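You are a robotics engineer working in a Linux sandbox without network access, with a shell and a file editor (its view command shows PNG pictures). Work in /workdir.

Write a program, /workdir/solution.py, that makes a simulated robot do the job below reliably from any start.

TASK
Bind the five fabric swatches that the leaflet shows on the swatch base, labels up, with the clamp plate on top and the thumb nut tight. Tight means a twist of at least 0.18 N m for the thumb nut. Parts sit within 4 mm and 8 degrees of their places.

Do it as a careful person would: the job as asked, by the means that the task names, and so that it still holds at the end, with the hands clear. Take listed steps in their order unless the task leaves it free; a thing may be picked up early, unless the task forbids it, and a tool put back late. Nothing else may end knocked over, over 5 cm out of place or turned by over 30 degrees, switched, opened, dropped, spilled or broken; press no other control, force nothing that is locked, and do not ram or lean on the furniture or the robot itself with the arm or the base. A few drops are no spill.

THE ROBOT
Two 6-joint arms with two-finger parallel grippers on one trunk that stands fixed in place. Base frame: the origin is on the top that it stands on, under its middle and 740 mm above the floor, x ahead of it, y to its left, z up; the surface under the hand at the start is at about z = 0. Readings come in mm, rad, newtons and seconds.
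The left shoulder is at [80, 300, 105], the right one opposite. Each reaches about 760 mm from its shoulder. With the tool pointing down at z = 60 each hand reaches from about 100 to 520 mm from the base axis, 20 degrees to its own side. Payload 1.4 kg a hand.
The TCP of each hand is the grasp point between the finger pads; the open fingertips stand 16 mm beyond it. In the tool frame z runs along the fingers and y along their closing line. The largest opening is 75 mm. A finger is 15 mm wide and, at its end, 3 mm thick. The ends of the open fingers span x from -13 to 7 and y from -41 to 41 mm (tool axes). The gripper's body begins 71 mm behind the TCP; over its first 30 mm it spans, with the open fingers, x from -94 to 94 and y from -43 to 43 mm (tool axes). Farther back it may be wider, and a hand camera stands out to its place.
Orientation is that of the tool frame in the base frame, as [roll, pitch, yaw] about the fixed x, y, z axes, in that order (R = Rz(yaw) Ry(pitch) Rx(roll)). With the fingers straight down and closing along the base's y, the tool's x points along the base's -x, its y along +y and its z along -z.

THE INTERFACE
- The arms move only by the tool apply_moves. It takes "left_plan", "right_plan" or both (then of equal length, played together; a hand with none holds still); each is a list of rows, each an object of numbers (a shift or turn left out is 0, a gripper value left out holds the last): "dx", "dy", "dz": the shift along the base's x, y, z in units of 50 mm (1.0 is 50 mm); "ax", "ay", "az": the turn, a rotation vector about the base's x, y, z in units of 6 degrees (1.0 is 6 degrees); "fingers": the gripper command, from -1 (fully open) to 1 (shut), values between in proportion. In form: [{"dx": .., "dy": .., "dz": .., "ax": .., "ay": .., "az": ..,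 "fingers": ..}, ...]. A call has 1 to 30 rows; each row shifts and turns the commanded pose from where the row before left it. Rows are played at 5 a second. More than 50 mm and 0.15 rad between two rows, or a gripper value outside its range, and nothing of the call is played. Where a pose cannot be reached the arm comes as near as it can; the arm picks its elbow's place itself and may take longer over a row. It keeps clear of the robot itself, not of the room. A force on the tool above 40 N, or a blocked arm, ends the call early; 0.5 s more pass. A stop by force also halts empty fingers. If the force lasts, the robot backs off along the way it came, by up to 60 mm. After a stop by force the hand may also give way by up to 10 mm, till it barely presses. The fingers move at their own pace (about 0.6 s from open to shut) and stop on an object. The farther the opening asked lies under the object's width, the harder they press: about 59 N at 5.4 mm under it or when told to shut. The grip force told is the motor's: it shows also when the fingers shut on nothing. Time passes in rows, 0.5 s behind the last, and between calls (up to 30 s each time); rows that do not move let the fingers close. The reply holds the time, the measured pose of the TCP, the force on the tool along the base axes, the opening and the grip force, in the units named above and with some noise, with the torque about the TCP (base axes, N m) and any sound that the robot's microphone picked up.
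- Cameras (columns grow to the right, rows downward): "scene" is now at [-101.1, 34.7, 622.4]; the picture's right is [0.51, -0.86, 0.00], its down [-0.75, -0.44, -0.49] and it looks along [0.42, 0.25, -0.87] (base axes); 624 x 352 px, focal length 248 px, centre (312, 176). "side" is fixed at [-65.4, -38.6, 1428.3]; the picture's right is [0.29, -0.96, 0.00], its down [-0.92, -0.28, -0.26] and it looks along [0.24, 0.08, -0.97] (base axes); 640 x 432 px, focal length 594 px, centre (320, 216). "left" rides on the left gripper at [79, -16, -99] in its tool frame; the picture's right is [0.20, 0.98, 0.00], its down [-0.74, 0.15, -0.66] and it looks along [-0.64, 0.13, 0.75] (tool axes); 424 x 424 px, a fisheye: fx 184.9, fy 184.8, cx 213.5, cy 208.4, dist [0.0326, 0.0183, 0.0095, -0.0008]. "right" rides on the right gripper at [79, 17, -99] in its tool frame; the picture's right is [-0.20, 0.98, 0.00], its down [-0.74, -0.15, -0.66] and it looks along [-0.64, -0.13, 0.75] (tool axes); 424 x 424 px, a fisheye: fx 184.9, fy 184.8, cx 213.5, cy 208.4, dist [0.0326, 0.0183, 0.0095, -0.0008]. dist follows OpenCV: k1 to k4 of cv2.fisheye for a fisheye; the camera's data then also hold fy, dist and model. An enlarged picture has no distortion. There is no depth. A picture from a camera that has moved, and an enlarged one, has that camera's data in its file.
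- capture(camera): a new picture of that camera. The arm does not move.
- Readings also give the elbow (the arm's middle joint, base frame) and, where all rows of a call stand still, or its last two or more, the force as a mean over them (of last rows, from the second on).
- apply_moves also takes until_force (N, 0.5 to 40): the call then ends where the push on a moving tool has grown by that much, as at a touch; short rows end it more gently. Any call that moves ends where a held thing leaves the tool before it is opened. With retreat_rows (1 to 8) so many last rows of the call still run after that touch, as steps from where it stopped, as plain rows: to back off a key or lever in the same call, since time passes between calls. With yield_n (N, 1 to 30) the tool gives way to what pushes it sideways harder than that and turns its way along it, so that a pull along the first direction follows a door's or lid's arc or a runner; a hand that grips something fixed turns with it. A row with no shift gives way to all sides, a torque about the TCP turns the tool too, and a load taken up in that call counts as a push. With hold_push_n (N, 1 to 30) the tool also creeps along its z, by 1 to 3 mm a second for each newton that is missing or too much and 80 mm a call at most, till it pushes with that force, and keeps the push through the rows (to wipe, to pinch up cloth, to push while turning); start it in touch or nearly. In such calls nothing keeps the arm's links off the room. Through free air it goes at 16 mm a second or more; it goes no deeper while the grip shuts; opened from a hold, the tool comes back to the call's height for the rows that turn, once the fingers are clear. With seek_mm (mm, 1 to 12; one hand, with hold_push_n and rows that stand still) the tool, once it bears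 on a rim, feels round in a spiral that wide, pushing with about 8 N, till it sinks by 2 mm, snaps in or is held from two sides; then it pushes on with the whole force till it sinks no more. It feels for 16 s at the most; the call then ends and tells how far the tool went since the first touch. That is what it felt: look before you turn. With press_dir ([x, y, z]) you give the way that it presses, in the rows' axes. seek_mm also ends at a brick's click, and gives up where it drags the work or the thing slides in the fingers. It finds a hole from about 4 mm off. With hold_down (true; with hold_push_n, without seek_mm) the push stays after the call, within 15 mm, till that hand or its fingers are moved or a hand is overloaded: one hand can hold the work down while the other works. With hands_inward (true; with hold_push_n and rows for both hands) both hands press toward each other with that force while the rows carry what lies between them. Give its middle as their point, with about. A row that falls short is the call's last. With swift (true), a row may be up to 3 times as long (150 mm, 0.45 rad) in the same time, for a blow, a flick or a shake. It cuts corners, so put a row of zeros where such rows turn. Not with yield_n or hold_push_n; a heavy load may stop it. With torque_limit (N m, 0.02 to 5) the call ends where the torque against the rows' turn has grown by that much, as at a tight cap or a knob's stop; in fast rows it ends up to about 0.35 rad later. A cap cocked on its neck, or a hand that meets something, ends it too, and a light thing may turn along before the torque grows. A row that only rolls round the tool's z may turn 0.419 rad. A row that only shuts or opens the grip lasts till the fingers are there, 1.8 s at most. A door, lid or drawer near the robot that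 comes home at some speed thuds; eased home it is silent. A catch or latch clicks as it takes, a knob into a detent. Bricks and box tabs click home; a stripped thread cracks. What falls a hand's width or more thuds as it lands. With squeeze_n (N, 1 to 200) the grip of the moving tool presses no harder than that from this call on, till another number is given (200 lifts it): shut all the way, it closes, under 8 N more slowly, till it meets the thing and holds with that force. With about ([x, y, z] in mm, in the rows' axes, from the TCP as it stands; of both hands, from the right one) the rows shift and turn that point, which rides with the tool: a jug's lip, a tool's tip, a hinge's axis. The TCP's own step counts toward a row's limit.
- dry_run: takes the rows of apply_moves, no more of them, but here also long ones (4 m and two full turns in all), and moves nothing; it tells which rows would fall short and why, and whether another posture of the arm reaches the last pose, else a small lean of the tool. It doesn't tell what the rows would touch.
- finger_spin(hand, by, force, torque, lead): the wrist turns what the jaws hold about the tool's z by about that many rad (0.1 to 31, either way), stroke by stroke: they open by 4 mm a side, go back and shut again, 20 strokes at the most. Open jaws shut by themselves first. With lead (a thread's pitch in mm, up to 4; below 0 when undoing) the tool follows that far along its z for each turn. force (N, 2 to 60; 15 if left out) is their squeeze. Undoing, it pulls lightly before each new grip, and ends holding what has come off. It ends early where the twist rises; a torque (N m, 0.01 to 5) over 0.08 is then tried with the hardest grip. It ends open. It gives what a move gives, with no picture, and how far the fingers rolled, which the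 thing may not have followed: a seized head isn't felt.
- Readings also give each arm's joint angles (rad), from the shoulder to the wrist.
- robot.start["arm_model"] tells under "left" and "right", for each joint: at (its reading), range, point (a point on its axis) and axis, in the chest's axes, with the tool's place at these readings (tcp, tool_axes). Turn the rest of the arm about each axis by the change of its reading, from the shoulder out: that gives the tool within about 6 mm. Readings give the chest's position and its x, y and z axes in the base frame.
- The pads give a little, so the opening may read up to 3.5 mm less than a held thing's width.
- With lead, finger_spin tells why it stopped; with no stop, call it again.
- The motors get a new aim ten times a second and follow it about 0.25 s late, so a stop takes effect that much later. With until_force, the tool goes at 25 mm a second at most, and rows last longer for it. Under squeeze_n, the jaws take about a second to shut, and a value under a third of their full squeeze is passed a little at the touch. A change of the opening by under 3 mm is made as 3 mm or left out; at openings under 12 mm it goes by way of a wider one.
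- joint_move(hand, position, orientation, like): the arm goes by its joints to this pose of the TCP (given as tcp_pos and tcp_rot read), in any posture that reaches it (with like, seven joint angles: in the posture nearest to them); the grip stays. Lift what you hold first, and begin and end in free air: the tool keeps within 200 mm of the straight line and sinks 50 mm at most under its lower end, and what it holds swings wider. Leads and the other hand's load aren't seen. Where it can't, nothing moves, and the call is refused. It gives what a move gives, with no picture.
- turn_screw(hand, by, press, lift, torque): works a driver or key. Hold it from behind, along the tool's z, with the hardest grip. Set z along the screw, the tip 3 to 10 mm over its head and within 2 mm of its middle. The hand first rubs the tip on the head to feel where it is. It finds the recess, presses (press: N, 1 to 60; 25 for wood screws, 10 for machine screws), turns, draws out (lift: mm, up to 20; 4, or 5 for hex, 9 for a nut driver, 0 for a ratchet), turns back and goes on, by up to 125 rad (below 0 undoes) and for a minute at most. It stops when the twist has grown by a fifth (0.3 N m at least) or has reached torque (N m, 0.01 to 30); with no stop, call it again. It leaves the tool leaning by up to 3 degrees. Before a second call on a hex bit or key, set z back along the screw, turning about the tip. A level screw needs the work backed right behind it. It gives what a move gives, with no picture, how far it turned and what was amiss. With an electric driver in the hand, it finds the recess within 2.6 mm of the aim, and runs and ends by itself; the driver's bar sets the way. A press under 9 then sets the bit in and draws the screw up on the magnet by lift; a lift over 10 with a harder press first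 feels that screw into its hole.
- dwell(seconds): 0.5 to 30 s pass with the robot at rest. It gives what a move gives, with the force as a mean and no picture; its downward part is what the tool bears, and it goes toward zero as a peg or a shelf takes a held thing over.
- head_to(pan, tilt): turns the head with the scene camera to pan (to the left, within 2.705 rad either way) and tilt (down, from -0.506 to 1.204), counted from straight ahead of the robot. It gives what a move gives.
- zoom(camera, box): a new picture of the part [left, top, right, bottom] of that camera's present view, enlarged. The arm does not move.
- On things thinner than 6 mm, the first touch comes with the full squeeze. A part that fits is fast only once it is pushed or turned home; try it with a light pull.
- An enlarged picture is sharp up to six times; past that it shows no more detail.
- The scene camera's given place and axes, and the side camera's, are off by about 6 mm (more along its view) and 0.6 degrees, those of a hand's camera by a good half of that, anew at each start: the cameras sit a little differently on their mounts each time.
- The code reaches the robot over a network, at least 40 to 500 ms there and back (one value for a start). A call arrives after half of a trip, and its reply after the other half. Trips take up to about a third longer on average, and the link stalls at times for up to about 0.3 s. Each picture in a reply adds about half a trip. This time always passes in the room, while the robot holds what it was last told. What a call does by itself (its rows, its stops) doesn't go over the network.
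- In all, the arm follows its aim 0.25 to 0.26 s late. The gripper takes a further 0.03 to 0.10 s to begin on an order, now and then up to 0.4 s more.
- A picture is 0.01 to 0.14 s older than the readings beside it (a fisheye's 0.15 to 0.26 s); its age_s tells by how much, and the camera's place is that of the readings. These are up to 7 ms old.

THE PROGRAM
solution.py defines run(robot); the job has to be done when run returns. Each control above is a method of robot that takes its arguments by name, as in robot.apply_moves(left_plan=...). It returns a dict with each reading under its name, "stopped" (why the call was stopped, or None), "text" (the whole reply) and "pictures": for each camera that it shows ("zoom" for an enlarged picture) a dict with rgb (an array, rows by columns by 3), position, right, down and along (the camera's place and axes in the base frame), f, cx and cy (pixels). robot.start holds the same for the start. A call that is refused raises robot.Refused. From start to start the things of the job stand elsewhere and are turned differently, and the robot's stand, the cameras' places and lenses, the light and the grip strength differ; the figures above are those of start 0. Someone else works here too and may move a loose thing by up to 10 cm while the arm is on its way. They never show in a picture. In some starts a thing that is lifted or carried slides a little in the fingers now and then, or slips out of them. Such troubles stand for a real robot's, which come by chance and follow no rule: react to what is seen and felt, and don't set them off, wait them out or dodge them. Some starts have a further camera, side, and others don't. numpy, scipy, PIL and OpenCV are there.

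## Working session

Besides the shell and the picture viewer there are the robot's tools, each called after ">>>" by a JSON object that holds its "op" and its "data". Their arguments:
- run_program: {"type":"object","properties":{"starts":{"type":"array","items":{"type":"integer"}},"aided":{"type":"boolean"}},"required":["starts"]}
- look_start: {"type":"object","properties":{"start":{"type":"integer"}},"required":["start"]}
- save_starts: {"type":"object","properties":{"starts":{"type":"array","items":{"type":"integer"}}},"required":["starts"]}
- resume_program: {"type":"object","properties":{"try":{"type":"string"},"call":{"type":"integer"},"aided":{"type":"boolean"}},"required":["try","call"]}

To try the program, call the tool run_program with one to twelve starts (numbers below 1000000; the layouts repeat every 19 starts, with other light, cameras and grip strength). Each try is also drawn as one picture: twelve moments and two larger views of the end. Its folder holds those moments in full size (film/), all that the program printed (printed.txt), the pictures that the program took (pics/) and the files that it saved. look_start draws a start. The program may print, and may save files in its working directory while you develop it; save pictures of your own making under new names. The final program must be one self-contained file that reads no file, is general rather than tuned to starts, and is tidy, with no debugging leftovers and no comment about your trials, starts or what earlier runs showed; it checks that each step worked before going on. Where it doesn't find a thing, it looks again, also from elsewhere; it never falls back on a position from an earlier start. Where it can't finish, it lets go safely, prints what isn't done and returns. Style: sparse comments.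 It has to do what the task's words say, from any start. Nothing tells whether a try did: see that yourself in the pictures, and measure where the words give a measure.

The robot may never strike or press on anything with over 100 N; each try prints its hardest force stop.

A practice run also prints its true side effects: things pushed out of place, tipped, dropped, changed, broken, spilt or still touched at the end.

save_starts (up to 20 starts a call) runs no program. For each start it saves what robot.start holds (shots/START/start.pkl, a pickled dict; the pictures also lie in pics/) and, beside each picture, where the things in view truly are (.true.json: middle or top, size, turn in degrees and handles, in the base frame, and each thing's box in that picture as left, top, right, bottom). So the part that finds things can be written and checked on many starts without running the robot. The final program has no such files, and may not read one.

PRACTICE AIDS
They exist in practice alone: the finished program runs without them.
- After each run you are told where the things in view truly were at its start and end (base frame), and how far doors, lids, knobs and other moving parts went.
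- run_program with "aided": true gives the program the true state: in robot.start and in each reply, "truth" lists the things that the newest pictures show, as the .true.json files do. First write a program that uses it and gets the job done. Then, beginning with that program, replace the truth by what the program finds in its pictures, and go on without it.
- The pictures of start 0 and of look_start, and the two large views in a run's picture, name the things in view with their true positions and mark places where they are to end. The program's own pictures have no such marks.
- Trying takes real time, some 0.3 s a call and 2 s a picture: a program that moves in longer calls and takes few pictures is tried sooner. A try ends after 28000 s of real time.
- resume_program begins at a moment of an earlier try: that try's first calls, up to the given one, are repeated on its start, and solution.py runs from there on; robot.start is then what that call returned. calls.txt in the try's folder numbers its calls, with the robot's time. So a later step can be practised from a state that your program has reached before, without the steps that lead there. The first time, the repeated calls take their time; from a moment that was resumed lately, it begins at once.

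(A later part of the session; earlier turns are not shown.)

```bash
cd /workdir; cat src/a_geometry.py src/b_things.py
```

```text
"""Binds five swatches on the swatch base, lays the clamp plate on top and tightens the thumb nut.

Lengths are in mm. Every part has its frame on its underside, at the hole for the threaded post,
with x toward the label, so that all frames line up in the finished stack.
"""
import contextlib
import itertools
import math
import re

import cv2
import numpy as np
from scipy.ndimage import binary_fill_holes
from scipy.optimize import linprog
from scipy.spatial import ConvexHull
from scipy.spatial.transform import Rotation

SIDE = {"left": 1, "right": -1}
DEG = math.pi / 180


class Failed(Exception):
    """A step did not work."""


class FellShort(Failed):
    """The arm could not reach a pose."""


class HemmedIn(Failed):
    """No hand can get round a part."""


# ---------------------------------------------------------------- geometry

def rot(v):
    angle = math.sqrt(v[0] * v[0] + v[1] * v[1] + v[2] * v[2])
    if angle < 1e-12:
        return np.eye(3)
    k = np.array([[0, -v[2], v[1]], [v[2], 0, -v[0]], [-v[1], v[0], 0]]) / angle
    return np.eye(3) + math.sin(angle) * k + (1 - math.cos(angle)) * k @ k


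def rotvec(R):
    return Rotation.from_matrix(R[:3, :3]).as_rotvec()


def pose(p=(0, 0, 0), R=None):
    T = np.eye(4)
    T[:3, 3] = p
    if R is not None:
        T[:3, :3] = R
    return T


def flat(x, y, yaw, z=0.0):
    return pose((x, y, z), rot((0, 0, yaw)))


def twist(v):
    return pose(v[:3], rot(v[3:6]))


def inv(T):
    return pose(-T[:3, :3].T @ T[:3, 3], T[:3, :3].T)


def apply(T, points):
    """Moves points by one pose, or by each of many."""
    moved = np.asarray(points, float) @ np.swapaxes(T[..., :3, :3], -1, -2)
    return moved + (T[:3, 3] if T.ndim == 2 else T[..., None, :3, 3])


def shifted(T, d):
    return pose(d) @ T


def between(A, B, t):
    return pose(A[:3, 3] + t * (B[:3, 3] - A[:3, 3]), rot(t * rotvec(B[:3, :3] @ A[:3, :3].T)) @ A[:3, :3])


def heading(T):
    return math.atan2(T[1, 0], T[0, 0])


def slope(T):
    return math.acos(np.clip(T[2, 2], -1, 1))


def wrap(angle):
    return (angle + math.pi) % (2 * math.pi) - math.pi


def norm(v):
    return np.linalg.norm(v, axis=-1)


def hull(points):
    """A convex solid as the rows (normal, offset) of its faces."""
    return np.unique(ConvexHull(np.array(points, float)).equations.round(6), axis=0)


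def corners(lo, hi):
    return np.array(list(itertools.product(*zip(lo, hi))), float)


def box(lo, hi):
    return hull(corners(lo, hi))


def prism(x, y, radius, z0, z1):
    turn = np.arange(8) * math.pi / 4
    return hull([(x + 1.08 * radius * math.cos(a), y + 1.08 * radius * math.sin(a), z) for a in turn for z in (z0, z1)])


class Shape:
    """A convex part of the robot or of a thing, as a solid and as points spread over it."""

    def __init__(self, points, step=25):
        points = np.array(points, float)
        spots = np.vstack([np.linspace(a, b, int(norm(b - a) / step) + 2) for a, b in itertools.combinations(points, 2)])
        self.solid = hull(points)
        spots = np.vstack([points, spots[distance(self.solid, spots) > -1]])
        _, kept = np.unique((spots / step).round(), axis=0, return_index=True)
        self.skin = spots[np.union1d(kept, np.arange(len(points)))]


def placed(solid, T):
    return solid @ inv(T)


def distance(solid, points):
    return (points @ solid[:, :3].T + solid[:, 3]).max(-1)


def roof(solid, points):
    """The height of a solid's top over each point; 0 where it is not there."""
    up = solid[solid[:, 2] > 0.05]
    z = (-(points[:, :2] @ up[:, :2].T + up[:, 3]) / up[:, 2]).min(1)
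    return np.where(distance(solid, np.column_stack([points[:, :2], z])) < 0.1, z, 0)


def hidden(solids, eye, points, margin=0.0):
    """Which of the points have a solid between them and the eye."""
    out = np.zeros(len(points), bool)
    rays = points - eye
    for solid in solids:
        start = solid[:, :3] @ eye + solid[:, 3] - margin
        rate = rays @ solid[:, :3].T
        t = -start / np.where(abs(rate) < 1e-9, 1e-9, rate)
        enter = np.where(rate < 0, t, 0).max(1)
        leave = np.where(rate >= 0, t, 1 - (1.5 * margin + 0.5) / norm(rays)[:, None]).min(1)
        out |= enter < leave
    return out


# ---------------------------------------------------------------- the arm

DOWN = np.diag([-1.0, 1.0, -1.0])
Q_MIN = np.array([-2.583, -1.536, 0.035, -1.536, 0.035, -2.059])
Q_MAX = np.array([3.019, 2.059, 3.054, 1.536, 3.107, 2.059])
Q_ZERO = np.array([0, 0, 1, 1, 1, 0]) * math.pi / 2
LINKS = [(0, 0, 0), (20, 0, 0), (0, 0, 264), (245, 0, 60), (0, 0, -74), (0, 0, 0)]
JOINT_AXES = (2, 1, 1, 1, 0, 2)
TOOL = pose((-44, 0, -166.3), DOWN)
PADS = (0, 0, 11.0)
OPEN = 75.0
BACKLASH = np.array([0.15, 0, 0, 0.05, 0.12, 0.05]) * DEG


def shoulder(hand):
    return np.array([60.0, 300.0 * SIDE[hand], 105.0])


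def frames(hand, q):
    """The six link frames and the tool frame, for one set of joint angles or many."""
    s = SIDE[hand]
    angles = (np.asarray(q) - Q_ZERO) * (-s, 1, 1, 1, s, s)
    T, out = pose(shoulder(hand)), []
    for k, (link, axis) in enumerate(zip(LINKS, JOINT_AXES)):
        step = np.tile(pose(link), angles.shape[:-1] + (1, 1))
        i, j = (axis + 1) % 3, (axis + 2) % 3
        step[..., i, i] = step[..., j, j] = np.cos(angles[..., k])
        step[..., j, i] = np.sin(angles[..., k])
        step[..., i, j] = -step[..., j, i]
        T = T @ step
        out.append(T)
    return out + [T @ TOOL]


def forward(hand, q):
    return frames(hand, q)[-1]


def inverse(hand, T):
    """Joint angles for one tool pose or many, whatever the joints' limits; nan beyond the arm's length."""
    s, R = SIDE[hand], T[..., :3, :3] @ DOWN
    wrist = T[..., :3, 3] - R @ TOOL[:3, 3] - shoulder(hand)
    azimuth = np.arctan2(wrist[..., 1], wrist[..., 0])
    cos, sin = np.cos(azimuth)[..., None], np.sin(azimuth)[..., None]
    ahead, across = cos * R[..., 0, :] + sin * R[..., 1, :], cos * R[..., 1, :] - sin * R[..., 0, :]
    pitch, roll = np.arctan2(ahead[..., 2], R[..., 2, 2]), np.arctan2(across[..., 0], across[..., 1])
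    lean = -np.arcsin(np.clip(across[..., 2], -1, 1))
    x, z = norm(wrist[..., :2]) - 20 + 74 * np.sin(pitch), wrist[..., 2] + 74 * np.cos(pitch)
    a, b, d = 264, math.hypot(245, 60), np.hypot(x, z)
    d = np.where((a - b + 1 < d) & (d < a + b - 0.01), d, np.nan)
    q1 = np.arctan2(x, z) - np.arccos((a * a + d * d - b * b) / (2 * a * d))
    q2 = math.pi - np.arccos((a * a + b * b - d * d) / (2 * a * b)) + math.atan2(60, 245)
    return np.stack([-s * azimuth, q1, q2, pitch + math.pi - q1 - q2, math.pi / 2 + s * lean, s * roll], -1)


def trail(links, motors):
    """The links' angles after their motors have moved: they follow only once the backlash is taken up."""
    return np.clip(links, motors - BACKLASH, motors + BACKLASH)


def slack(q):
    """How far the joints are from their ends and the elbow from being stretched."""
    return np.nan_to_num(np.minimum(np.minimum(q - Q_MIN, Q_MAX - q).min(-1), (q[..., 2] - 0.55) / 3), nan=-1)


def hand_pose(p, yaw, tilt=0.0):
    """Fingers down, the camera behind them as seen along yaw; tilt swings the fingers forward."""
    return pose(p, rot((0, 0, yaw)) @ rot((0, -tilt, 0)) @ DOWN)


def lens(hand):
    s = SIDE[hand]
    axes = [[0.2029 * s, -0.7385, -0.643], [0.9792, 0.1531 * s, 0.1331 * s], [0.0, -0.6567, 0.7542]]
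    return pose((79.1, -16.75 * s, -98.7), Rotation.from_matrix(axes).as_matrix())


LENS = {hand: lens(hand) for hand in SIDE}
FINGER_CUTS = [(17, -6, 5.5, 3.4), (6, -15, 6, 5.4), (-14, -28, 7, 9.5), (-40, -54, 10, 20), (-55, -97, 12, 27), (-76, -97, 12, 22)]
FINGERS = {s: [Shape([(x, s * y, z) for z, x0, x1, thick in pair for x in (x0, x1) for y in (0, thick)], step)
               for pair, step in zip(zip(FINGER_CUTS, FINGER_CUTS[1:]), (6, 12, 18, 25, 25))] for s in (1, -1)}
TIPS = np.vstack([FINGERS[s][0].skin + (0, 18 * s, 0) for s in FINGERS])
PALM = [Shape(corners((-96, -50, -104), (0, 50, -68))), Shape(corners((-80, -34, -210), (-8, 34, -100)))]
CAMERA_STALK = Shape(np.vstack([corners((62, -38, -132), (100, 38, -84)), corners((-20, -15, -150), (0, 15, -115))]))
LINK_SHAPES = [Shape(corners(*ends), 45) for ends in (((-42, -48, -50), (58, 48, 38)), ((-42, -50, -30), (42, 50, 305)),
                                                      ((-42, -45, -25), (280, 45, 100)), ((-38, -42, -110), (75, 42, 35)))]
FOOT_PLATES = [box((22, 300 * s - 102, 0), (98, 300 * s + 102, 5)) for s in (1, -1)]
PEDESTALS = [prism(60, 300 * s, 42, 0, 62) for s in (1, -1)]
MAST = [prism(0, 0, 56, 0, 32), hull(np.vstack([corners((-28, -28, 0), (28, 28, 0)), corners((-150, -28, 400), (-90, 28, 400))]))]


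# ---------------------------------------------------------------- the things

ORDER = ["blue", "green", "orange", "brown", "cream", "plate"]
THICK = 10.0
BASE_TOP = 18.0
POSTS = [(0.0, 87.0), (30.0, 76.0)]
POST_RADIUS = 3.0
NUT_HEIGHT = 14.0
PITCH = 1.0


def level(name):
    """The height of a part's underside in the finished stack."""
    return BASE_TOP + THICK * (ORDER + ["nut"]).index(name)


def seats(name):
    """The turns that leave a part as it is."""
    if name == "nut":
        return [flat(0, 0, yaw) for yaw in np.arange(0, 360, 20) * DEG]
    return [np.eye(4)] + [flat(30, 0, math.pi)] * (name == "plate")


def line(a, b, step, brighter=0):
    """Points and directions along an edge; brighter is 1 or -1 where its left or right side is known to be so."""
    a, b = np.array(a, float), np.array(b, float)
    n = max(2, int(norm(b - a) / step))
    return a + np.outer((np.arange(n) + 0.5) / n, b - a), np.tile((b - a) / norm(b - a), (n, 1)), np.full(n, brighter)


def ring(x, z, radius, step):
    n = int(np.clip(2 * math.pi * radius / step, 8, 40))
    a = np.arange(n) * 2 * math.pi / n
    return (np.column_stack([x + radius * np.cos(a), radius * np.sin(a), np.full(n, z)]),
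            np.column_stack([np.sin(a), -np.cos(a), np.zeros(n)]), np.zeros(n))


def flanks(x, radius, z0, z1, eye, step):
    toward = math.atan2(eye[1], eye[0] - x)
    spread = math.acos(min(1.0, radius / math.hypot(eye[0] - x, eye[1])))
    ends = [(x + radius * math.cos(a), radius * math.sin(a)) for a in (toward + spread, toward - spread)]
    return [line((*ends[0], z1), (*ends[0], z0), step), line((*ends[1], z0), (*ends[1], z1), step)]


class Block:
    """A flat box. Its edges() are the lines that a camera at eye sees, as points and directions."""
    periods = 2
    rounding = 0.0
    gloss = 1.0

    def __init__(self, x0, x1, half, height, colour):
        self.lo, self.hi = np.array([x0, -half, 0.0]), np.array([x1, half, height])
        self.colour, self.pale = np.array(colour), colour[0] > -0.25
        self.middle = (self.lo + self.hi) / 2
        self.shape = Shape(corners(self.lo, self.hi), 12)
        self.solids = [self.shape.solid]
        self.footprint = np.array(list(itertools.product(
            np.linspace(x0, x1, math.ceil((x1 - x0) / 20) + 1), np.linspace(-half, half, math.ceil(half / 12) + 1), [3])))

    def outline(self):
        (x0, y0, _), (x1, y1, _) = self.lo, self.hi
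        return np.array([(x0, y0), (x0, y1), (x1, y1), (x1, y0)])

    def edges(self, eye, pixel):
        out, top, step = [], self.hi[2], max(2.5, 7 * pixel)
        points = self.outline()
        for a, b in zip(points, np.roll(points, -1, 0)):
            along = (b - a) / norm(b - a)
            a, b, outward = a + 2 * along, b - 2 * along, np.array([-along[1], along[0]])
            facing = (eye[:2] - a) @ outward
            side = top * facing / norm(eye - (*(a + b) / 2, top)) / pixel

            def rim(z, rise, brighter=0):
                """The line on a rounded edge along which the surface looks up by that angle."""
                inset = self.rounding * (1 - math.cos(rise)) * outward
                z += self.rounding * (math.sin(rise) - (1 if z else -1))
                return line((*a - inset, z), (*b - inset, z), step, brighter)

            grazing = math.atan2(-facing, eye[2] - top)
            if side > 6:
                out += [rim(0, grazing), rim(top, math.pi / 4)]
            elif side > 0 and not self.pale:
                out.append(rim(0, grazing, 1))
            else:
                out.append(rim(top, math.pi / 4, -1) if side > 0.7 else rim(top, grazing))
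        return out


class Swatch(Block):
    periods = 1

    def __init__(self, length, colour):
        super().__init__(-20, length - 20, 28, THICK, colour)
        self.label = self.hi[0] - 12

    def edges(self, eye, pixel):
        out, step = super().edges(eye, pixel), max(2.0, 5 * pixel)
        out += [ring(x, THICK + 0.2, radius, step) for radius, coarsest in ((3.45, 0.9), (6.6, 0.45))
                for x, _ in POSTS if pixel < coarsest]
        if pixel < 1.0:
            a, b = self.label - 6.05, self.label + 6.05
            out += [line((a, -14, THICK), (a, 14, THICK), step), line((b, 14, THICK), (b, -14, THICK), step)]
        return out


class Plate(Block):
    def __init__(self, colour):
        super().__init__(-20, 50, 28, THICK, colour)

    def edges(self, eye, pixel):
        holes = [ring(x, THICK, 3.65, max(1.5, 5 * pixel)) for x, _ in POSTS]
        return super().edges(eye, pixel) + (holes if pixel < 0.9 else [])


class Base(Block):
    periods = 1
    rounding = 2.0

    def __init__(self, colour):
        super().__init__(-35, 220, 47, BASE_TOP, colour)
        self.solids += [prism(x, 0, POST_RADIUS, BASE_TOP, top) for x, top in POSTS]

    def edges(self, eye, pixel):
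        out = super().edges(eye, pixel)
        if pixel < 0.8:
            for x, top in POSTS:
                out += flanks(x, POST_RADIUS - 0.1, BASE_TOP + 6, top - 3, eye, max(3.0, 5 * pixel))
                points, ways, signs = ring(x, top - 1.1, POST_RADIUS - 0.1, max(0.8, 2.5 * pixel))
                far = (points[:, :2] - (x, 0)) @ (eye[:2] - (x, 0)) < 0
                out.append((points[far], ways[far], signs[far]))
        return out


class Nut(Block):
    periods = 0
    gloss = 1.7

    def __init__(self, colour):
        super().__init__(-13, 13, 13, NUT_HEIGHT, colour)
        self.solids = [prism(0, 0, 12.2, 0, NUT_HEIGHT)]
        self.head, self.hub = prism(0, 0, 12.2, 4, NUT_HEIGHT), prism(0, 0, 7.8, 0, 4)

    def edges(self, eye, pixel):
        step, rise = max(1.5, 4 * pixel), (eye[2] - 7) / norm(eye[:2])
        arcs = [(4.1, 12.7, eye[2] > 4), (NUT_HEIGHT - 0.6, 12.7, eye[2] < 14)] + [(0, 8, True)] * int(rise < 0.5)
        out = flanks(0, 12.8, 5, NUT_HEIGHT - 2, eye, step) if norm(eye[:2]) > 26 else []
        for z, radius, near in arcs + [(0, 8, False), (4, 8, True)] * int(rise < -0.2):
            points, ways, signs = ring(0, z, radius, step)
            shown = ((points[:, :2] * (eye[:2] - points[:, :2])).sum(1) > 0) == near
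            out += [(points[shown], ways[shown], signs[shown])] * int(shown.any())
        return out + [ring(0, NUT_HEIGHT * (rise > 0), 3.25, step)] * int(pixel < 0.9 and abs(rise) > 0.2)


def jaw_edges():
    """The outline of the open fingertips as the hand's own camera sees it."""
    inner = [(4, 0.66, 17.3), (-6.3, 0.66, 17.2), (-15.6, 0.62, 6.8)]
    outer = [(5.1, 3.6, 15), (5.1, 7.55, -7)]
    return [line(np.multiply(a, (1, s, 1)) + (0, s * OPEN / 2, 0), np.multiply(b, (1, s, 1)) + (0, s * OPEN / 2, 0), 0.8)
            for s in (1, -1) for a, b in (inner[:2], inner[1:], outer)]


# Colours are relative to the table's: brightness, red over green and blue over green, as logarithms.
THINGS = {
    "pink book": Block(-105, 105, 74, 18, (-0.32, 0.36, 0.02)),
    "brown book": Block(-105, 105, 74, 18, (-0.98, 0.26, -0.19)),
    "base": Base((-0.18, 0.08, -0.19)),
    "blue": Swatch(210, (-0.86, -0.14, 0.29)),
    "green": Swatch(185, (-0.73, -0.14, -0.42)),
    "orange": Swatch(160, (-0.71, 0.53, -0.43)),
    "purple": Swatch(160, (-0.74, 0.37, 0.33)),
    "brown": Swatch(135, (-0.65, 0.17, -0.14)),
    "cream": Swatch(110, (-0.07, 0.04, -0.11)),
    "grey": Swatch(110, (-0.47, -0.01, 0.05)),
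    "plate": Plate((-0.96, 0.32, -0.22)),
    "nut": Nut((-0.65, 0.21, -0.49)),
}
LEAFLET_FACE = np.array([(0, -210, 0), (0, 210, 0), (148, 210, 265), (148, -210, 265)], float)
LEAFLET = np.vstack([LEAFLET_FACE, [(195, -210, 0), (195, 210, 0)]])
```

```bash
cd /workdir; cat src/c_world.py
```

```text
# ---------------------------------------------------------------- pictures

class View:
    """A picture with its lens, the camera's pose as read, and the arms' state at the time."""

    def __init__(self, camera, picture, q, width):
        self.camera, self.q, self.width = camera, dict(q), dict(width)
        axes = np.column_stack([picture["right"], picture["down"], picture["along"]])
        self.read = pose(picture["position"], Rotation.from_matrix(axes).as_matrix())
        if camera in SIDE:
            motors = inverse(camera, self.read @ inv(LENS[camera]))
            if np.isfinite(motors).all():
                self.q[camera] = trail(q[camera], motors)
        self.focal = np.array([picture["f"], picture.get("fy", picture["f"])])
        self.centre = np.array([picture["cx"], picture["cy"]]) - 0.5
        self.fisheye = picture.get("dist") if picture.get("model") == "fisheye" else None
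        self.rgb = np.asarray(picture["rgb"])
        self.size = np.array(self.rgb.shape[1::-1])
        self.smooth = cv2.GaussianBlur(self.rgb.astype(np.float32), (0, 0), 0.7)
        self.tensor = None

    def project(self, points):
        """Pixels of points given in the camera's frame."""
        if self.fisheye is None:
            return points[..., :2] / np.maximum(points[..., 2:], 1e-3) * self.focal + self.centre
        r = norm(points[..., :2]) + 1e-9
        t = np.arctan2(r, points[..., 2])
        bent = t * np.polyval([*self.fisheye[::-1], 1], t * t)
        return points[..., :2] * (bent / r)[..., None] * self.focal + self.centre

    def shows(self, pixels, border=4):
        inside = ((pixels > border) & (pixels < self.size - 1 - border)).all(-1)
        if self.fisheye is not None:
            inside &= norm((pixels - self.centre) / self.focal) < 1.17
        return inside

    def sample(self, pixels, image=None):
        pixels = np.asarray(pixels, np.float32)
        grid = pixels.reshape(len(pixels), -1, 2)
        found = cv2.remap(self.smooth if image is None else image, grid, None, cv2.INTER_LINEAR,
                          borderMode=cv2.BORDER_REPLICATE)
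        return found.reshape(pixels.shape[:-1] + (-1,))

    def edge_offsets(self, pixels, normals, signs, reach):
        """How far along its normal the best edge lies from each pixel; nan where there is none."""
        s = np.arange(-reach - 1.5, reach + 1.51, 0.5)
        across = pixels[:, None] + s[:, None] * normals[:, None]
        tangents = normals[:, None, ::-1] * (1, -1)
        profile = sum(self.sample(across + k * tangents) for k in (-1.5, -0.5, 0.5, 1.5)) / 4
        change = profile[:, 2:] - profile[:, :-2]
        slopes = cv2.GaussianBlur(norm(change) * (change.sum(-1) * signs[:, None] >= 0), (5, 1), 1)
        a, b, c, s = slopes[:, :-2], slopes[:, 1:-1], slopes[:, 2:], s[2:-2]
        merit = np.where((b > a) & (b >= c) & (b > 2.5), b * np.exp(-0.7 * (s / reach) ** 2), 0)
        rows, best = np.arange(len(pixels)), merit.argmax(1)
        a, b, c = a[rows, best], b[rows, best], c[rows, best]
        return np.where(merit[rows, best] > 0, s[best] + 0.25 * (a - c) / np.minimum(a - 2 * b + c, -1e-6), np.nan)

    def edge_strength(self, pixels, normals):
        """From 0 to 1, how well an edge with that normal is borne out near each pixel."""
        if self.tensor is None:
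            gx, gy = (cv2.Sobel(self.smooth, cv2.CV_32F, *d, scale=1 / 8) for d in ((1, 0), (0, 1)))
            tensor = np.dstack([(gx * gx).sum(2), (gx * gy).sum(2), (gy * gy).sum(2)])
            self.tensor = cv2.GaussianBlur(tensor / (tensor[..., :1] + tensor[..., 2:] + 60), (0, 0), 2)
        nx, ny = normals[..., 0], normals[..., 1]
        weights = np.stack([1.5 * nx * nx - 0.5 * ny * ny, 4 * nx * ny, 1.5 * ny * ny - 0.5 * nx * nx], -1)
        return (self.sample(pixels, self.tensor) * weights).sum(-1) / 1.5


class Outline:
    """The points of one thing that lie on edges in one view."""

    def __init__(self, view, name, edges):
        self.view, self.name = view, name
        self.points, self.ways, self.signs = (np.concatenate(part) for part in zip(*edges))
        self.groups = np.repeat(np.arange(len(edges)), [len(edge[0]) for edge in edges])

    def keep(self, chosen):
        self.points, self.ways, self.signs, self.groups = (
            part[chosen] for part in (self.points, self.ways, self.signs, self.groups))

    def project(self, eye, T):
        relative = inv(eye) @ T
        pixels = self.view.project(apply(relative, self.points))
        tangents = self.view.project(apply(relative, self.points + 0.1 * self.ways)) - pixels
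        return pixels, tangents[:, ::-1] * (1, -1) / (norm(tangents)[:, None] + 1e-12)

    def rates(self, eye, T):
        """How the pixels move with a shift and a turn (about the base origin) of the thing."""
        points, back = apply(T, self.points), inv(eye)
        pixels = self.view.project(apply(back, points))
        moves = [0 * points + axis for axis in np.eye(3)] + [np.cross(axis, points) for axis in np.eye(3)]
        return np.stack([(self.view.project(apply(back, points + 1e-5 * m)) - pixels) / 1e-5 for m in moves], -1)


# ---------------------------------------------------------------- what is where

def spread(mm, degrees):
    return np.r_[np.broadcast_to(mm, 3), np.broadcast_to(degrees, 3) * DEG]


LYING = spread((4, 4, 0.02), (0.02, 0.02, 4))
PROPPED = spread((4, 4, 3), (4, 3, 4))
IN_HAND = spread((2.0, 0.5, 1.5), (1, 2.5, 1))
ON_POSTS = spread((0.45, 0.4, 0.15), (0.1, 0.1, 1.6))
ON_THREAD = spread((0.25, 0.25, 0.8), 0.3)
PLAY = np.array([0.08, 0.08, 0.08, 0.16, 0.16, 0.2]) * DEG
EDGE_NOISE = 1.2


class World:
    """One Kalman filter for the errors of the arms and cameras and for the poses of the things.

    A thing's pose is kept relative to its holder: the table (None), a hand or the swatch base.
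    """

    def __init__(self):
        priors = {"scene": spread((4, 4, 8), 0.6)}
        for hand in SIDE:
            priors[hand, "foot"] = spread(14, (0.7, 0.7, 0.2))
            priors[hand, "joints"] = np.array([0.8, 1, 1, 3, 2.5, 2]) * DEG
            priors[hand, "sag"] = np.array([0.3, 0.3, 0.3, 0.3, 0.3, 0.3]) * DEG
            priors[hand, "play"] = PLAY
            priors[hand] = spread((2.2, 2.2, 4), 0.4)
        priors.update({name: LYING for name in THINGS})
        self.index = {key: np.arange(6 * k, 6 * k + 6) for k, key in enumerate(priors)}
        self.x = np.zeros(6 * len(priors))
        self.P = np.diag(np.concatenate(list(priors.values())) ** 2)
        self.nominal, self.holder, self.pivot, self.doubt = {}, {}, {}, {}
        self.q, self.width, self.seen_at = {}, {}, {}
        self.leaflet = None
        self.random = np.random.default_rng(0)
        for hand in SIDE:
            q = inverse(hand, hand_pose((380, 280 * SIDE[hand], 100), 0))
            tcp = self.tool(hand, q)[:3, 3]
            J = self.jacobian(lambda x: shifted(self.tool(hand, q, x), -tcp), self.arm_keys(hand))[:3]
            self.P -= self.P @ J.T @ np.linalg.solve(J @ self.P @ J.T + 25 * np.eye(3), J @ self.P)

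    def arm_keys(self, hand):
        return [(hand, part) for part in ("foot", "joints", "sag", "play")]

    def foot(self, hand, x):
        return pose(shoulder(hand)) @ twist(x[self.index[hand, "foot"]]) @ pose(-shoulder(hand))

    def joint_errors(self, hand, q, x):
        a, b, c = np.moveaxis(np.cumsum(q[..., 1:4], -1) - (0, math.pi / 2, math.pi), -1, 0)
        roll = q[..., 5]
        loads = np.stack([q[..., 0], np.sin(a), np.cos(b), 2 * np.sin(c) + np.cos(roll), np.sin(roll), roll], -1)
        return x[self.index[hand, "joints"]] + x[self.index[hand, "play"]] + x[self.index[hand, "sag"]] * loads

    def tool(self, hand, q=None, x=None):
        """Where the tool truly is when the joints read q."""
        q, x = self.q[hand] if q is None else q, self.x if x is None else x
        return self.foot(hand, x) @ forward(hand, q + self.joint_errors(hand, q, x))

    def joints(self, hand, T):
        """What the joints must read for the tool to be truly at T."""
        q = inverse(hand, inv(self.foot(hand, self.x)) @ T)
        return q - self.joint_errors(hand, q - self.joint_errors(hand, q, self.x), self.x)

    def eye(self, view, x=None):
        x = self.x if x is None else x
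        mount = view.read if view.camera == "scene" else self.tool(view.camera, view.q[view.camera], x) @ LENS[view.camera]
        return mount @ twist(x[self.index[view.camera]])

    def own(self, name, x=None):
        """A thing's pose relative to its holder."""
        x, pivot = self.x if x is None else x, self.pivot[name]
        return self.nominal[name] @ pose(pivot) @ twist(x[self.index[name]]) @ pose(-pivot)

    def pose(self, name, q=None, x=None):
        if name is None:
            return np.eye(4)
        if name in SIDE:
            return self.tool(name, (q or self.q)[name], x)
        return self.pose(self.holder[name], q, x) @ self.own(name, x)

    def solids(self, name):
        return [placed(solid, self.pose(name)) for solid in THINGS[name].solids]

    def keys(self, name):
        return [] if name is None else self.arm_keys(name) if name in SIDE else [name] + self.keys(self.holder[name])

    def put(self, name, T, holder=None):
        """Notes a thing's pose relative to its holder, with as much doubt as that holder leaves."""
        i, pivot = self.index[name], THINGS[name].middle
        if holder in SIDE:
            doubt, pivot = IN_HAND, apply(inv(T), PADS)
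        elif holder:
            doubt, pivot = (ON_THREAD, pivot) if name == "nut" else (ON_POSTS, np.array([15.0, 0, 0]))
        else:
            doubt = LYING if abs(T[2, 3]) < 1 and slope(T) < DEG else PROPPED
        self.nominal[name], self.holder[name], self.pivot[name], self.doubt[name] = T, holder, pivot, doubt
        self.x[i] = self.P[i, :] = self.P[:, i] = 0
        self.P[i, i] = doubt ** 2

    def relabel(self, name, turn):
        """Takes another frame for a part that looks the same in it."""
        i, back = self.index[name], np.kron(np.eye(2), turn[:3, :3].T)
        self.nominal[name], self.pivot[name] = self.nominal[name] @ turn, apply(inv(turn), self.pivot[name])
        self.x[i], self.P[i, :] = back @ self.x[i], back @ self.P[i, :]
        self.P[:, i] = self.P[:, i] @ back.T

    def loosen(self, name, share=1.0):
        """Allows for a thing having moved since it was last seen."""
        self.P[self.index[name], self.index[name]] += (share * self.doubt[name]) ** 2
        if name == "base":
            for part in self.stack():
                self.put(part, pose((0, 0, self.own(part)[2, 3] if part == "nut" else level(part))), "base")

    def propped(self, name):
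        return self.holder[name] is None and self.doubt[name][2] > 1

    def forget(self, name):
        self.holder.pop(name, None)

    def known(self):
        """The things whose place is known."""
        return [name for name, holder in self.holder.items() if holder != "base" or "base" in self.holder]

    def stack(self):
        return [name for name in ORDER + ["nut"] if self.holder.get(name) == "base"]

    def held(self, hand):
        return next((name for name, holder in self.holder.items() if holder == hand), None)

    def jacobian(self, function, keys, x=None):
        x = self.x if x is None else x
        back, J = inv(function(x)), np.zeros((6, len(x)))
        for i in np.concatenate([self.index[key] for key in keys]):
            step = x.copy()
            step[i] += 1e-6
            D = (function(step) @ back) / 1e-6
            J[:, i] = D[0, 3], D[1, 3], D[2, 3], D[2, 1], D[0, 2], D[1, 0]
        return J

    def age(self, hand, q):
        """The joints' play is known the less the farther they have moved since the last picture."""
        moved = abs(q - self.seen_at.get(hand, q))
        self.seen_at[hand] = q
        keep = np.exp(-(moved + moved.max()) / 0.8)
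        i = self.index[hand, "play"]
        self.x[i] *= keep
        self.P[i, :] *= keep[:, None]
        self.P[:, i] *= keep
        self.P[i, i] += PLAY ** 2 * (1 - keep ** 2)

    def arm_shapes(self, hand, q, width):
        """The arm's shapes with their poses, from the shoulder to the fingers; the camera's stalk comes last."""
        links = [self.foot(hand, self.x) @ F for F in frames(hand, q + self.joint_errors(hand, q, self.x))]
        fingers = [(shape, links[-1] @ pose((0, s * width / 2, 0))) for s in FINGERS for shape in FINGERS[s]]
        return list(zip(LINK_SHAPES, links)) + fingers + [(shape, links[-1]) for shape in PALM + [CAMERA_STALK]]

    def arm_solids(self, hand, q, width):
        return [placed(shape.solid, T) for shape, T in self.arm_shapes(hand, q, width)]

    def robot_solids(self, view):
        solids = PEDESTALS + MAST
        for hand in SIDE:
            solids = solids + self.arm_solids(hand, view.q[hand], view.width[hand])[:-1 if hand == view.camera else None]
        return solids

    def outlines(self, view, names, x):
        eye, robot, out = self.eye(view, x), self.robot_solids(view), []
        poses = {name: self.pose(name, view.q, x) for name in self.known()}
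        solids = {name: [placed(solid, T) for solid in THINGS[name].solids] for name, T in poses.items()}
        for name in names:
            if name in SIDE:
                out.append(Outline(view, name, jaw_edges()))
                continue
            thing, T = THINGS[name], poses[name]
            local = apply(inv(T), eye[:3, 3])
            pixel = norm(local - np.clip(local, thing.lo, thing.hi) / 2 - thing.middle / 2) / view.focal[0]
            if pixel > 2.2:
                continue
            outline = Outline(view, name, thing.edges(local, pixel))
            spots = apply(T, outline.points)
            seen = view.shows(view.project(apply(inv(eye), spots)))
            if seen.sum() < 8:
                continue
            others = [solid for other in solids if other != name for solid in solids[other]]
            seen &= ~hidden(robot + others, eye[:3, 3], spots, 0.5 + 1.5 * pixel)
            for solid in solids[name][1:]:
                seen &= ~hidden([solid], eye[:3, 3], spots, 1.0) | (distance(solid, spots) < 0.5)
            outline.keep(seen)
            if seen.sum() >= 8 and np.linalg.eigvalsh(outline.ways.T @ outline.ways)[1] > 2.5:
                out.append(outline)
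        return out

    def linearise(self, outlines, x):
        """For each outline, how its pixels move with the state."""
        eyes, things, out = {}, {}, []
        for o in outlines:
            view = o.view
            if view not in eyes:
                keys = [view.camera] + (self.arm_keys(view.camera) if view.camera in SIDE else [])
                eyes[view] = self.jacobian(lambda y: self.eye(view, y), keys, x)
            if o.name not in things:
                things[o.name] = self.jacobian(lambda y: self.pose(o.name, view.q, y), self.keys(o.name), x)
            out.append(o.rates(self.eye(view, x), self.pose(o.name, view.q, x)) @ (things[o.name] - eyes[view]))
        return out

    def traces(self, outlines, x):
        eyes = {view: self.eye(view, x) for view in {o.view for o in outlines}}
        return [o.project(eyes[o.view], self.pose(o.name, o.view.q, x)) for o in outlines]

    def guesses(self, outlines):
        """States to start a fit from: the present one and, if it is vague, the best of many drawn round it."""
        rates = self.linearise(outlines, self.x)
        root = np.linalg.cholesky(self.P + 1e-14 * np.eye(len(self.x)))
        if max(np.median(norm((J @ root).reshape(len(J), -1))) for J in rates) < 3:
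            return [self.x]
        traces = self.traces(outlines, self.x)
        every = max(1, sum(len(J) for J in rates) // 250)

        def merit(draws):
            total = 0
            for o, J, (pixels, normals) in zip(outlines, rates, traces):
                moved = pixels[::every] + np.moveaxis(J[::every] @ (root @ draws.T), 2, 0)
                total = total + o.view.edge_strength(moved, normals[::every]).sum(1)
            return total

        draws = self.random.normal(size=(1500, len(self.x))) * 1.15
        for width in (0.25, 0.12):
            best = draws[np.argsort(-merit(draws))[:12]]
            trials = best[:, None] + width * self.random.normal(size=(12, 60, len(self.x)))
            trials[:, 0] = best
            draws = trials[np.arange(12), merit(trials.reshape(720, -1)).reshape(12, 60).argmax(1)]
        return [self.x + root @ draw for draw in draws[np.argsort(-merit(draws))[:3]]] + [self.x]

    def refine(self, views, names, x):
        """Pulls the outlines onto the pictures' edges. Returns state, covariance and what each edge bore out."""
        prior = np.linalg.inv(self.P + 1e-14 * np.eye(len(x)))
        for reach in (9, 6, 4, 2.5, 2.5):
            if reach in (9, 4):
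                outlines = [o for view in views for o in self.outlines(view, names, x)]
                if not outlines:
                    return x, self.P, {}
                rates = self.linearise(outlines, x)
            traces = self.traces(outlines, x)
            offsets = np.concatenate([o.view.edge_offsets(*trace, o.signs, reach) for o, trace in zip(outlines, traces)])
            J = np.vstack([np.einsum("ni,nik->nk", normals, R) for (_, normals), R in zip(traces, rates)])
            found, offsets, step = np.isfinite(offsets), np.nan_to_num(offsets), np.zeros(len(x))
            for scale in (1, 0.5, 0.3, 0.25):
                weights = found / (1 + ((offsets - J @ step) / (scale * reach)) ** 2) ** 2 / EDGE_NOISE ** 2
                information = prior + J.T @ (J * weights[:, None])
                left = offsets - J @ step
                step = np.linalg.solve(information, J.T @ (weights * offsets) + prior @ (self.x - x))
            x = x + step
        hits, tally = found & (abs(left) < 1.6), {}
        for o, part in zip(outlines, np.split(hits, np.cumsum([len(o.points) for o in outlines]))):
            tally.setdefault(o.name, []).extend(
                (part[o.groups == g].sum(), (o.groups == g).sum()) for g in np.unique(o.groups))
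        return x, np.linalg.inv(information), tally

    def fit(self, views, names, needed=()):
        """Learns from the views. Returns, for the things in view, whether they are where they were thought to be.

        Nothing is learnt unless the needed things are borne out.
        """
        names, verdict = [name for name in names if name in self.known() or name in SIDE], {}
        for view in views:
            if view.camera in SIDE:
                self.age(view.camera, view.q[view.camera])
        outlines = [o for view in views for o in self.outlines(view, names, self.x)]
        starts = self.guesses(outlines) if outlines else []
        while starts:
            best = None
            for start in starts:
                result = self.refine(views, names, start)
                hits, total = np.sum([(0, 0)] + [edge for edges in result[2].values() for edge in edges], 0)
                if best is None or hits > best[0]:
                    best = hits, result
                if hits > 0.88 * total:
                    break
            x, P, tally = best[1]
            good = {name: borne_out(edges) for name, edges in tally.items()}
            verdict.update(good)
            if all(good.values()):
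                if any(part in good for part in self.stack()):
                    verdict["base"] = good["base"] = True
                if all(good.get(name) for name in needed):
                    self.x, self.P = x, (P + P.T) / 2
                break
            names = [name for name in tally if good[name]]
            starts = [x] if names else []
        return verdict


def borne_out(edges):
    """Whether enough of a thing's edges, each given as (points found, points tried), were found."""
    shares = [hits / tried for hits, tried in edges if tried >= 3]
    hits, tried = np.sum(edges, 0)
    return bool(len(shares) >= 2 and hits > 0.55 * tried and np.mean(shares) > 0.62)
```

```bash
cd /workdir; cat src/d_find.py src/e_body.py
```

```text
# ---------------------------------------------------------------- finding things

CELL = 3.0
OFFSETS = np.array(list(itertools.product(*[np.arange(-4, 4.1, 0.25)] * 2, [0])))
GRID = np.stack(np.meshgrid(np.arange(-60, 740, CELL), np.arange(-800, 900, CELL), [THICK], indexing="ij"), -1)[:, :, 0]


def find_leaflet(world, view):
    """The pose of the leaflet's foot, from the outline of its sheet."""
    points, ways, _ = (np.concatenate(part) for part in zip(*(
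        line(a, b, 20) for a, b in zip(LEAFLET_FACE, np.roll(LEAFLET_FACE, -1, 0)))))
    back, best = inv(world.eye(view)), (0.3, None)
    places = np.stack(np.meshgrid(np.arange(380, 720, 5.0), np.arange(-400, 500, 5.0), [0.0]), -1).reshape(-1, 1, 3)
    for yaw in np.arange(-24, 25, 1.5) * DEG:
        turn = flat(0, 0, yaw)
        pixels, ahead = (view.project(apply(back, places + apply(turn, p))) for p in (points, points + ways))
        tangents = (ahead - pixels) / norm(ahead - pixels)[..., None]
        merit = (view.edge_strength(pixels, tangents[..., ::-1] * (1, -1)) * view.shows(pixels)).mean(1)
        if merit.max() > best[0]:
            best = merit.max(), shifted(turn, places[merit.argmax(), 0])
    return best[1]


def stencils(thing, yaw):
    """Filters that take the mean over a thing's top and over a band round it."""
    half = (thing.hi - thing.lo)[:2] / 2
    n = int((norm(half) + 14) / CELL)
    cells = np.stack(np.meshgrid(*[np.arange(-n, n + 1) * CELL] * 2, indexing="ij"), -1) @ rot((0, 0, yaw))[:2, :2]
    beyond = (abs(cells) - half).max(-1) if thing.periods else norm(cells) - half[0]
    return [np.float32(part / part.sum()) for part in (beyond < -1, (beyond > 3) & (beyond < 12))]


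def resting(thing, T, supports):
    """How a thing comes to lie on the supports if it is let down over the pose T."""
    middle, spans = thing.middle * (1, 1, 0), zip(thing.lo[:2] + 3, thing.hi[:2] - 3)
    under = np.array(list(itertools.product(*(np.linspace(a, b, int((b - a) / 4) + 2) for a, b in spans), [0])))
    heights = np.max([roof(solid, apply(T, under)) for solid in supports], 0)
    a, b, z = linprog((0, 0, 1), middle - under - (0, 0, 1), -heights, bounds=(None, None)).x
    return T @ pose(middle + (0, 0, z), rot((math.atan(b), -math.atan(a), 0))) @ pose(-middle)


def tumbled(T):
    """The poses of a nut that stands at T on its hub, on its head or on its rim."""
    rims = [flat(0, 0, yaw, 12.7) @ twist((-8, 0, 0, 0, math.pi / 2, 0)) for yaw in np.arange(0, 360, 15) * DEG]
    return [T @ turn for turn in [np.eye(4), twist((0, 0, NUT_HEIGHT, math.pi, 0, 0))] + rims]


def hanging(world, name):
    """The poses in which a part can have caught on the posts."""
    low = BASE_TOP + THICK * len(world.stack())
    for z in np.arange(low, POSTS[0][1], 9):
        droop = min(8 * DEG, (z - low) / THINGS[name].hi[0]) * (name in ORDER[:-1])
        yield world.pose("base") @ pose((0, 0, z), rot((0, droop, 0)))


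class TopView:
    """The table's colours as seen from above, gathered from views that share one eye."""

    def __init__(self, world, views):
        self.world, self.views = world, views
        self.eye = world.eye(views[0])[:3, 3]
        rgb, self.seen = np.zeros(GRID.shape, np.float32), np.zeros(GRID.shape[:2], bool)
        for view in views:
            pixels = view.project(apply(inv(world.eye(view)), GRID))
            seen = view.shows(pixels, 1) & (norm(GRID - self.eye) < 2.4 * view.focal[0])
            rgb[seen] = view.sample(pixels)[seen]
            self.seen |= seen
        self.cover(world.robot_solids(views[0]) + FOOT_PLATES)
        if world.leaflet is not None:
            self.cover([hull(apply(world.leaflet, LEAFLET))])
        colours = np.log(rgb + 8) @ np.array([[1 / 3, 1, 0], [1 / 3, -1, -1], [1 / 3, 0, 1]], np.float32)
        table = colours[self.seen & (abs(GRID[..., 0] - 330) < 280) & (abs(GRID[..., 1]) < 520)]
        if len(table) < 500:
            self.seen[:] = False
            table = colours[0]
        self.colours = colours - np.median(table[table[:, 0] >= np.percentile(table[:, 0], 45)], 0)
        self.nearest = np.min([self.unlike(thing.colour, thing.gloss) for thing in THINGS.values()], 0)

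    def cover(self, solids):
        seen, behind = self.seen[::2, ::2], np.zeros_like(self.seen[::2, ::2])
        below = self.eye + (GRID[::2, ::2][seen] - self.eye) * (self.eye[2] + 4) / (self.eye[2] - THICK)
        behind[seen] = hidden(solids, self.eye, below, 2.0)
        self.seen &= ~behind.repeat(2, 0).repeat(2, 1)[:len(GRID), :GRID.shape[1]]

    def unlike(self, colour, gloss=1.0):
        off = self.colours - np.float32(colour)
        off[..., 0] /= np.where(off[..., 0] < 0, 0.45, 0.2) * gloss
        off[..., 1:] /= 0.04 + 0.13 * norm(colour[1:])
        return (off ** 2).sum(-1)

    def likeness(self, name):
        """Where it looks like the thing, and where like the table: 0.5 for yes, -0.5 for no, 0 for unseen."""
        things = [THINGS[part] for part in [name] + self.world.stack() * (name == "base")]
        own, table = np.min([self.unlike(thing.colour, thing.gloss) for thing in things], 0), self.unlike((0, 0, 0))
        like = cv2.medianBlur(np.uint8((own < table) & (own < np.minimum(self.nearest + 4, 9)) & self.seen), 3)
        like = binary_fill_holes(cv2.morphologyEx(like, cv2.MORPH_CLOSE, np.ones((5, 5))))
        return [np.float32((image - 0.5) * self.seen) for image in (like, (table < 9) & ~like)]

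    def candidates(self, name, fallen=False):
        """Where the middle of the thing's top may be seen, and its heading, best first."""
        thing, maps = THINGS[name], self.likeness(name)
        if fallen:
            maps[1] = -maps[0]
        rows, columns = np.nonzero(cv2.blur(maps[0], (5, 5)) > 0.15)
        if not len(rows):
            return
        part = np.s_[max(rows.min() - 30, 0):rows.max() + 30, max(columns.min() - 30, 0):columns.max() + 30]
        yaws = np.arange(0, 180, 5) * DEG if thing.periods else [0.0]
        merits = np.stack([sum(cv2.filter2D(image[part], -1, stencil, borderType=cv2.BORDER_CONSTANT)
                               for image, stencil in zip(maps, stencils(thing, yaw))) for yaw in yaws], -1)
        for _ in range(3):
            i, j, k = np.unravel_index(merits.argmax(), merits.shape)
            if merits[i, j, k] < (0.5 if fallen or name == "base" and self.world.stack() else 0.62):
                return
            yield GRID[part][i, j], yaws[k]
            merits[norm(GRID[part] - GRID[part][i, j]) < 0.4 * norm(thing.hi - thing.lo)] = 0

    def poses(self, name, spot, yaw, fallen=False):
        """The poses in which a thing is seen at that spot. One that has fallen may rest on others."""
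        thing, world = THINGS[name], self.world
        solids = [world.solids(other) for other in world.known() if other != name and world.holder[other] not in SIDE]
        bodies, posts = FOOT_PLATES + [parts[0] for parts in solids], [post for parts in solids for post in parts[1:]]
        middle, heights = thing.middle * (1, 1, 0), np.arange(0, 90, 6) if fallen else [0]
        for turn in (0, math.pi)[:1 + (thing.periods == 1)]:
            tops = [spot + (self.eye - spot) * (z + thing.hi[2] - spot[2]) / (self.eye[2] - spot[2]) for z in heights]
            options = [flat(x, y, yaw + turn) @ pose(-middle) for x, y, _ in tops]
            if fallen:
                rests = [(resting(thing, T, supports), z) for T, z in zip(options, heights) for supports in (bodies, bodies + posts)]
                options = []
                for T, z in sorted(rests, key=lambda rest: abs(apply(rest[0], middle)[2] - rest[1])):
                    if abs(apply(T, middle)[2] - z) < 7 and all(abs(apply(T - S, thing.footprint)).max() > 7 for S in options):
                        options.append(T)
            for T in options[:3]:
                yield from tumbled(T) if fallen and name == "nut" else [T]

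    def coloured(self, name):
        """Whether a thing's top has its colour."""
        thing = THINGS[name]
        top = apply(self.world.pose(name), (thing.middle + 0.8 * (thing.footprint - thing.middle)) * (1, 1, 0) + (0, 0, thing.hi[2]))
        spots = self.eye + (top - self.eye) * (self.eye[2] - THICK) / (self.eye[2] - top[:, 2:])
        cells = np.clip(((spots - GRID[0, 0])[:, :2] / CELL).round().astype(int), 0, np.subtract(GRID.shape[:2], 1))
        votes = self.likeness(name)[0][tuple(cells.T)]
        return (votes > 0).sum() > 1.5 * (votes < 0).sum()

    def detail(self, name):
        """How well a thing's holes, label or posts show where they should be."""
        thing, T, total = THINGS[name], self.world.pose(name), 0
        for view in self.views:
            eye = self.world.eye(view)
            local = apply(inv(T), eye[:3, 3])
            outline = Outline(view, name, thing.edges(local, 0.6)[len(Block.edges(thing, local, 0.6)):])
            pixels, normals = outline.project(eye, T)
            total += (view.edge_strength(pixels, normals) * view.shows(pixels)).sum()
        return total

    def nut_likeness(self):
        """How well the nut's pose agrees with the edges and with the patch of brass that are seen."""
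        nut, T, total = THINGS["nut"], self.world.pose("nut"), 0
        for view in self.views:
            eye = self.world.eye(view)
            relative = inv(eye) @ T
            middle = apply(relative, nut.middle)
            if view.shows(view.project(middle)):
                pixels, normals = Outline(view, "nut", nut.edges(inv(relative)[:3, 3], 0.3)).project(eye, T)
                behind = 1.3 * (middle + 5 * OFFSETS)
                red, _, blue = np.log(view.sample(view.project(behind)) + 8).T
                covered = hidden([placed(solid, relative) for solid in (nut.head, nut.hub)], np.zeros(3), behind)
                total += (view.edge_strength(pixels, normals) - 0.15).sum() + 55 * np.corrcoef(covered, red - blue)[0, 1]
        return total

    def confirm(self, name, poses):
        """Puts the thing into the world in the best of the poses that its edges bear out, if there is one."""
        world, found, poses = self.world, [], list(poses)
        before, riders = (world.x, world.P), world.stack() * (name == "base")
        for T in poses:
            world.x, world.P = before[0].copy(), before[1].copy()
            world.put(name, T)
            verdict = world.fit(self.views, [name] + riders, [name])
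            if verdict.get(name) and (name == "nut" or not world.propped(name) or self.coloured(name)):
                merit = 0 if len(poses) == 1 else self.nut_likeness() if name == "nut" else self.detail(name)
                found.append((merit + 100 * sum(verdict.values()), T, world.x.copy(), world.P.copy()))
        if not found:
            world.x, world.P = before
            world.forget(name)
            return False
        _, T, x, P = max(found, key=lambda entry: entry[0])
        world.put(name, T)
        world.x, world.P = x, P
        self.cover(world.solids(name))
        return True

    def find(self, fallen, enlarge):
        """Looks for all things whose place is not known.

        fallen gives the poses at which parts left the hand; enlarge takes a close-up of some points.
        """
        world, whole = self.world, self.seen.copy()
        self.cover([solid for name in world.known() for solid in world.solids(name)])
        for name in THINGS:
            if name not in world.holder and name not in fallen:
                any(self.confirm(name, self.poses(name, *candidate)) for candidate in self.candidates(name))
        self.seen = whole
        for name, T in fallen.items():
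            if name in world.holder or "base" not in world.holder:
                continue
            if norm((T - world.pose("base"))[:2, 3]) < 45 and self.confirm(name, hanging(world, name)):
                continue
            for spot, yaw in self.candidates(name, True):
                judge = TopView(world, [enlarge([spot])]) if name == "nut" else self
                if judge.confirm(name, self.poses(name, spot, yaw, True)):
                    break


# ---------------------------------------------------------------- moving and looking

def rows(path):
    steps = [np.r_[(B[:3, 3] - A[:3, 3]) / 50, rotvec(B @ inv(A)) / (6 * DEG)] for A, B in zip(path, path[1:])]
    return [dict(zip(("dx", "dy", "dz", "ax", "ay", "az"), step.round(5).tolist())) for step in steps]


class Body:
    """Leads the arms and takes pictures. Goals are true poses; the world turns them into poses as read."""

    def __init__(self, robot, world):
        self.robot, self.world, self.read = robot, world, {}
        self.note(robot.start)
        self.aim = dict(self.read)
        self.trim = np.zeros(3)
        self.whole = {}

    def note(self, reply):
        self.reply = reply
        for hand in SIDE:
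            turn = Rotation.from_euler("xyz", reply[hand + "_tcp_rot"]).as_matrix()
            self.read[hand] = pose(reply[hand + "_tcp_pos"], turn)
            q, exact = np.delete(reply[hand + "_joint angles"], 2), inverse(hand, self.read[hand])
            self.world.q[hand] = trail(self.world.q.get(hand, q), exact if abs(exact - q).max() < 0.01 else q)
            self.world.width[hand] = reply[hand + "_width"]

    def play(self, paths, rest=2, **options):
        """Leads each hand's aim through its list of poses as read. Returns why it was stopped, if it was."""
        length = max(map(len, paths.values())) + rest
        plans = {hand + "_plan": rows([self.aim[hand]] + path + path[-1:] * (length - len(path))) for hand, path in paths.items()}
        for k in range(0, length, 30):
            self.note(self.robot.apply_moves(**{key: plan[k:k + 30] for key, plan in plans.items()}, **options))
            if self.reply["stopped"] or "out of reach" in self.reply["text"]:
                self.aim.update({hand: self.read[hand] for hand in paths})
                if not self.reply["stopped"]:
                    raise FellShort("the arm falls short")
                return self.reply["stopped"]
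            self.aim.update({hand: path[min(k + 30, len(path)) - 1] for hand, path in paths.items()})
        return None

    def move(self, paths, rest=2):
        stopped = self.play(paths, rest)
        if stopped:
            raise Failed(stopped)

    def reaches(self, hand, stops):
        """Whether the arm can take all these joint angles without meeting the robot's body."""
        lead = np.linspace(self.world.q[hand], stops[0], 7)[1:]
        text = self.robot.dry_run(**{hand + "_plan": rows([self.aim[hand], *forward(hand, np.vstack([lead, stops]))])})["text"]
        short = re.search(r"(\d+) \(row \d+: (.*)", text)
        return not short or int(short[1]) <= len(lead) or "other arm" in short[2]

    def as_read(self, hand, T):
        q = self.world.joints(hand, T)
        if not np.isfinite(q).all():
            raise FellShort("a pose is out of reach")
        return forward(hand, q)

    def straight(self, hand, goal, step):
        start = self.aim[hand]
        n = math.ceil(max(norm(goal[:3, 3] - start[:3, 3]) / step, norm(rotvec(goal @ inv(start))) / min(0.12, 0.012 * step), 1))
        return [between(start, goal, (k + 1) / n) for k in range(n)]

    def line(self, hand, T, step=12, rest=2):
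        self.move({hand: self.straight(hand, shifted(self.as_read(hand, T), self.trim), step)}, rest)

    def swing(self, hand, route, step=32):
        """Poses as read along straight lines between the route's joint angles."""
        path = []
        for a, b in zip(route, route[1:]):
            fine = forward(hand, np.linspace(a, b, 41))
            shift = norm(np.diff(fine[:, :3, 3], axis=0)).max() * 40
            n = math.ceil(max(shift / step, norm(rotvec(fine[1] @ inv(fine[0]))) * 40 / (0.0038 * step), 1))
            path += list(forward(hand, np.linspace(a, b, n + 1)[1:]))
        return self.straight(hand, path[0], 45) + path[1:]

    def follow(self, hand, route):
        """Goes through free air along a route, and makes up for any shortfall at its end."""
        goal, self.trim = forward(hand, route[-1]), np.zeros(3)
        self.move({hand: self.swing(hand, route)}, 3)
        for _ in range(2):
            if norm(self.read[hand][:3, 3] - goal[:3, 3]) < 6 and norm(rotvec(goal @ inv(self.read[hand]))) < 2.5 * DEG:
                return
            self.aim[hand] = self.read[hand]
            self.move({hand: self.straight(hand, goal, 15)}, 3)
        if norm(self.read[hand][:3, 3] - goal[:3, 3]) > 10:
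            raise FellShort("the arm falls short")

    def steer(self, hand, goal, heights, point):
        """Comes down toward a goal by those heights over it and trims out the sticky joints' lag at a point of the tool.

        Returns what is left of the error; it ends early where something holds the tool up.
        """
        for k, height in enumerate(heights):
            self.line(hand, shifted(goal, (0, 0, height)), 5, 0)
            error = apply(goal, point) + (0, 0, height) - apply(self.world.tool(hand), point)
            if k > 1 and error[2] < -5.5:
                break
            if 0 < k < len(heights) - 1:
                self.trim = np.clip(self.trim + error * (0.7, 0.7, 0.5), -8, 8)
        return error

    def fingers(self, hand, width, **options):
        row = {"fingers": float(np.clip(1 - 2 * width / OPEN, -1, 1))}
        self.note(self.robot.apply_moves(**{hand + "_plan": [row, {}]}, **options))
        return self.world.width[hand]

    def wait(self, seconds):
        self.note(self.robot.dwell(seconds=seconds))

    def view(self, camera, window=None):
        if window is None:
            picture = self.whole[camera] = self.robot.capture(camera=camera)["pictures"][camera]
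        else:
            picture = self.robot.zoom(camera=camera, box=[int(v) for v in window])["pictures"]["zoom"]
        return View(camera, picture, self.world.q, self.world.width)

    def close_up(self, camera, points):
        """An enlarged picture of some points."""
        view = View(camera, self.whole[camera], self.world.q, self.world.width)
        view.q = dict(self.world.q)
        pixels = np.clip(view.project(apply(inv(self.world.eye(view)), points)), 0, view.size)
        half = np.clip(np.ptp(pixels, axis=0).max() / 2 + 8, 65 if camera in SIDE else 45, 120)
        middle = np.clip((pixels.max(0) + pixels.min(0)) / 2, half, view.size - half)
        return self.view(camera, [*middle - half, *middle + half])
```

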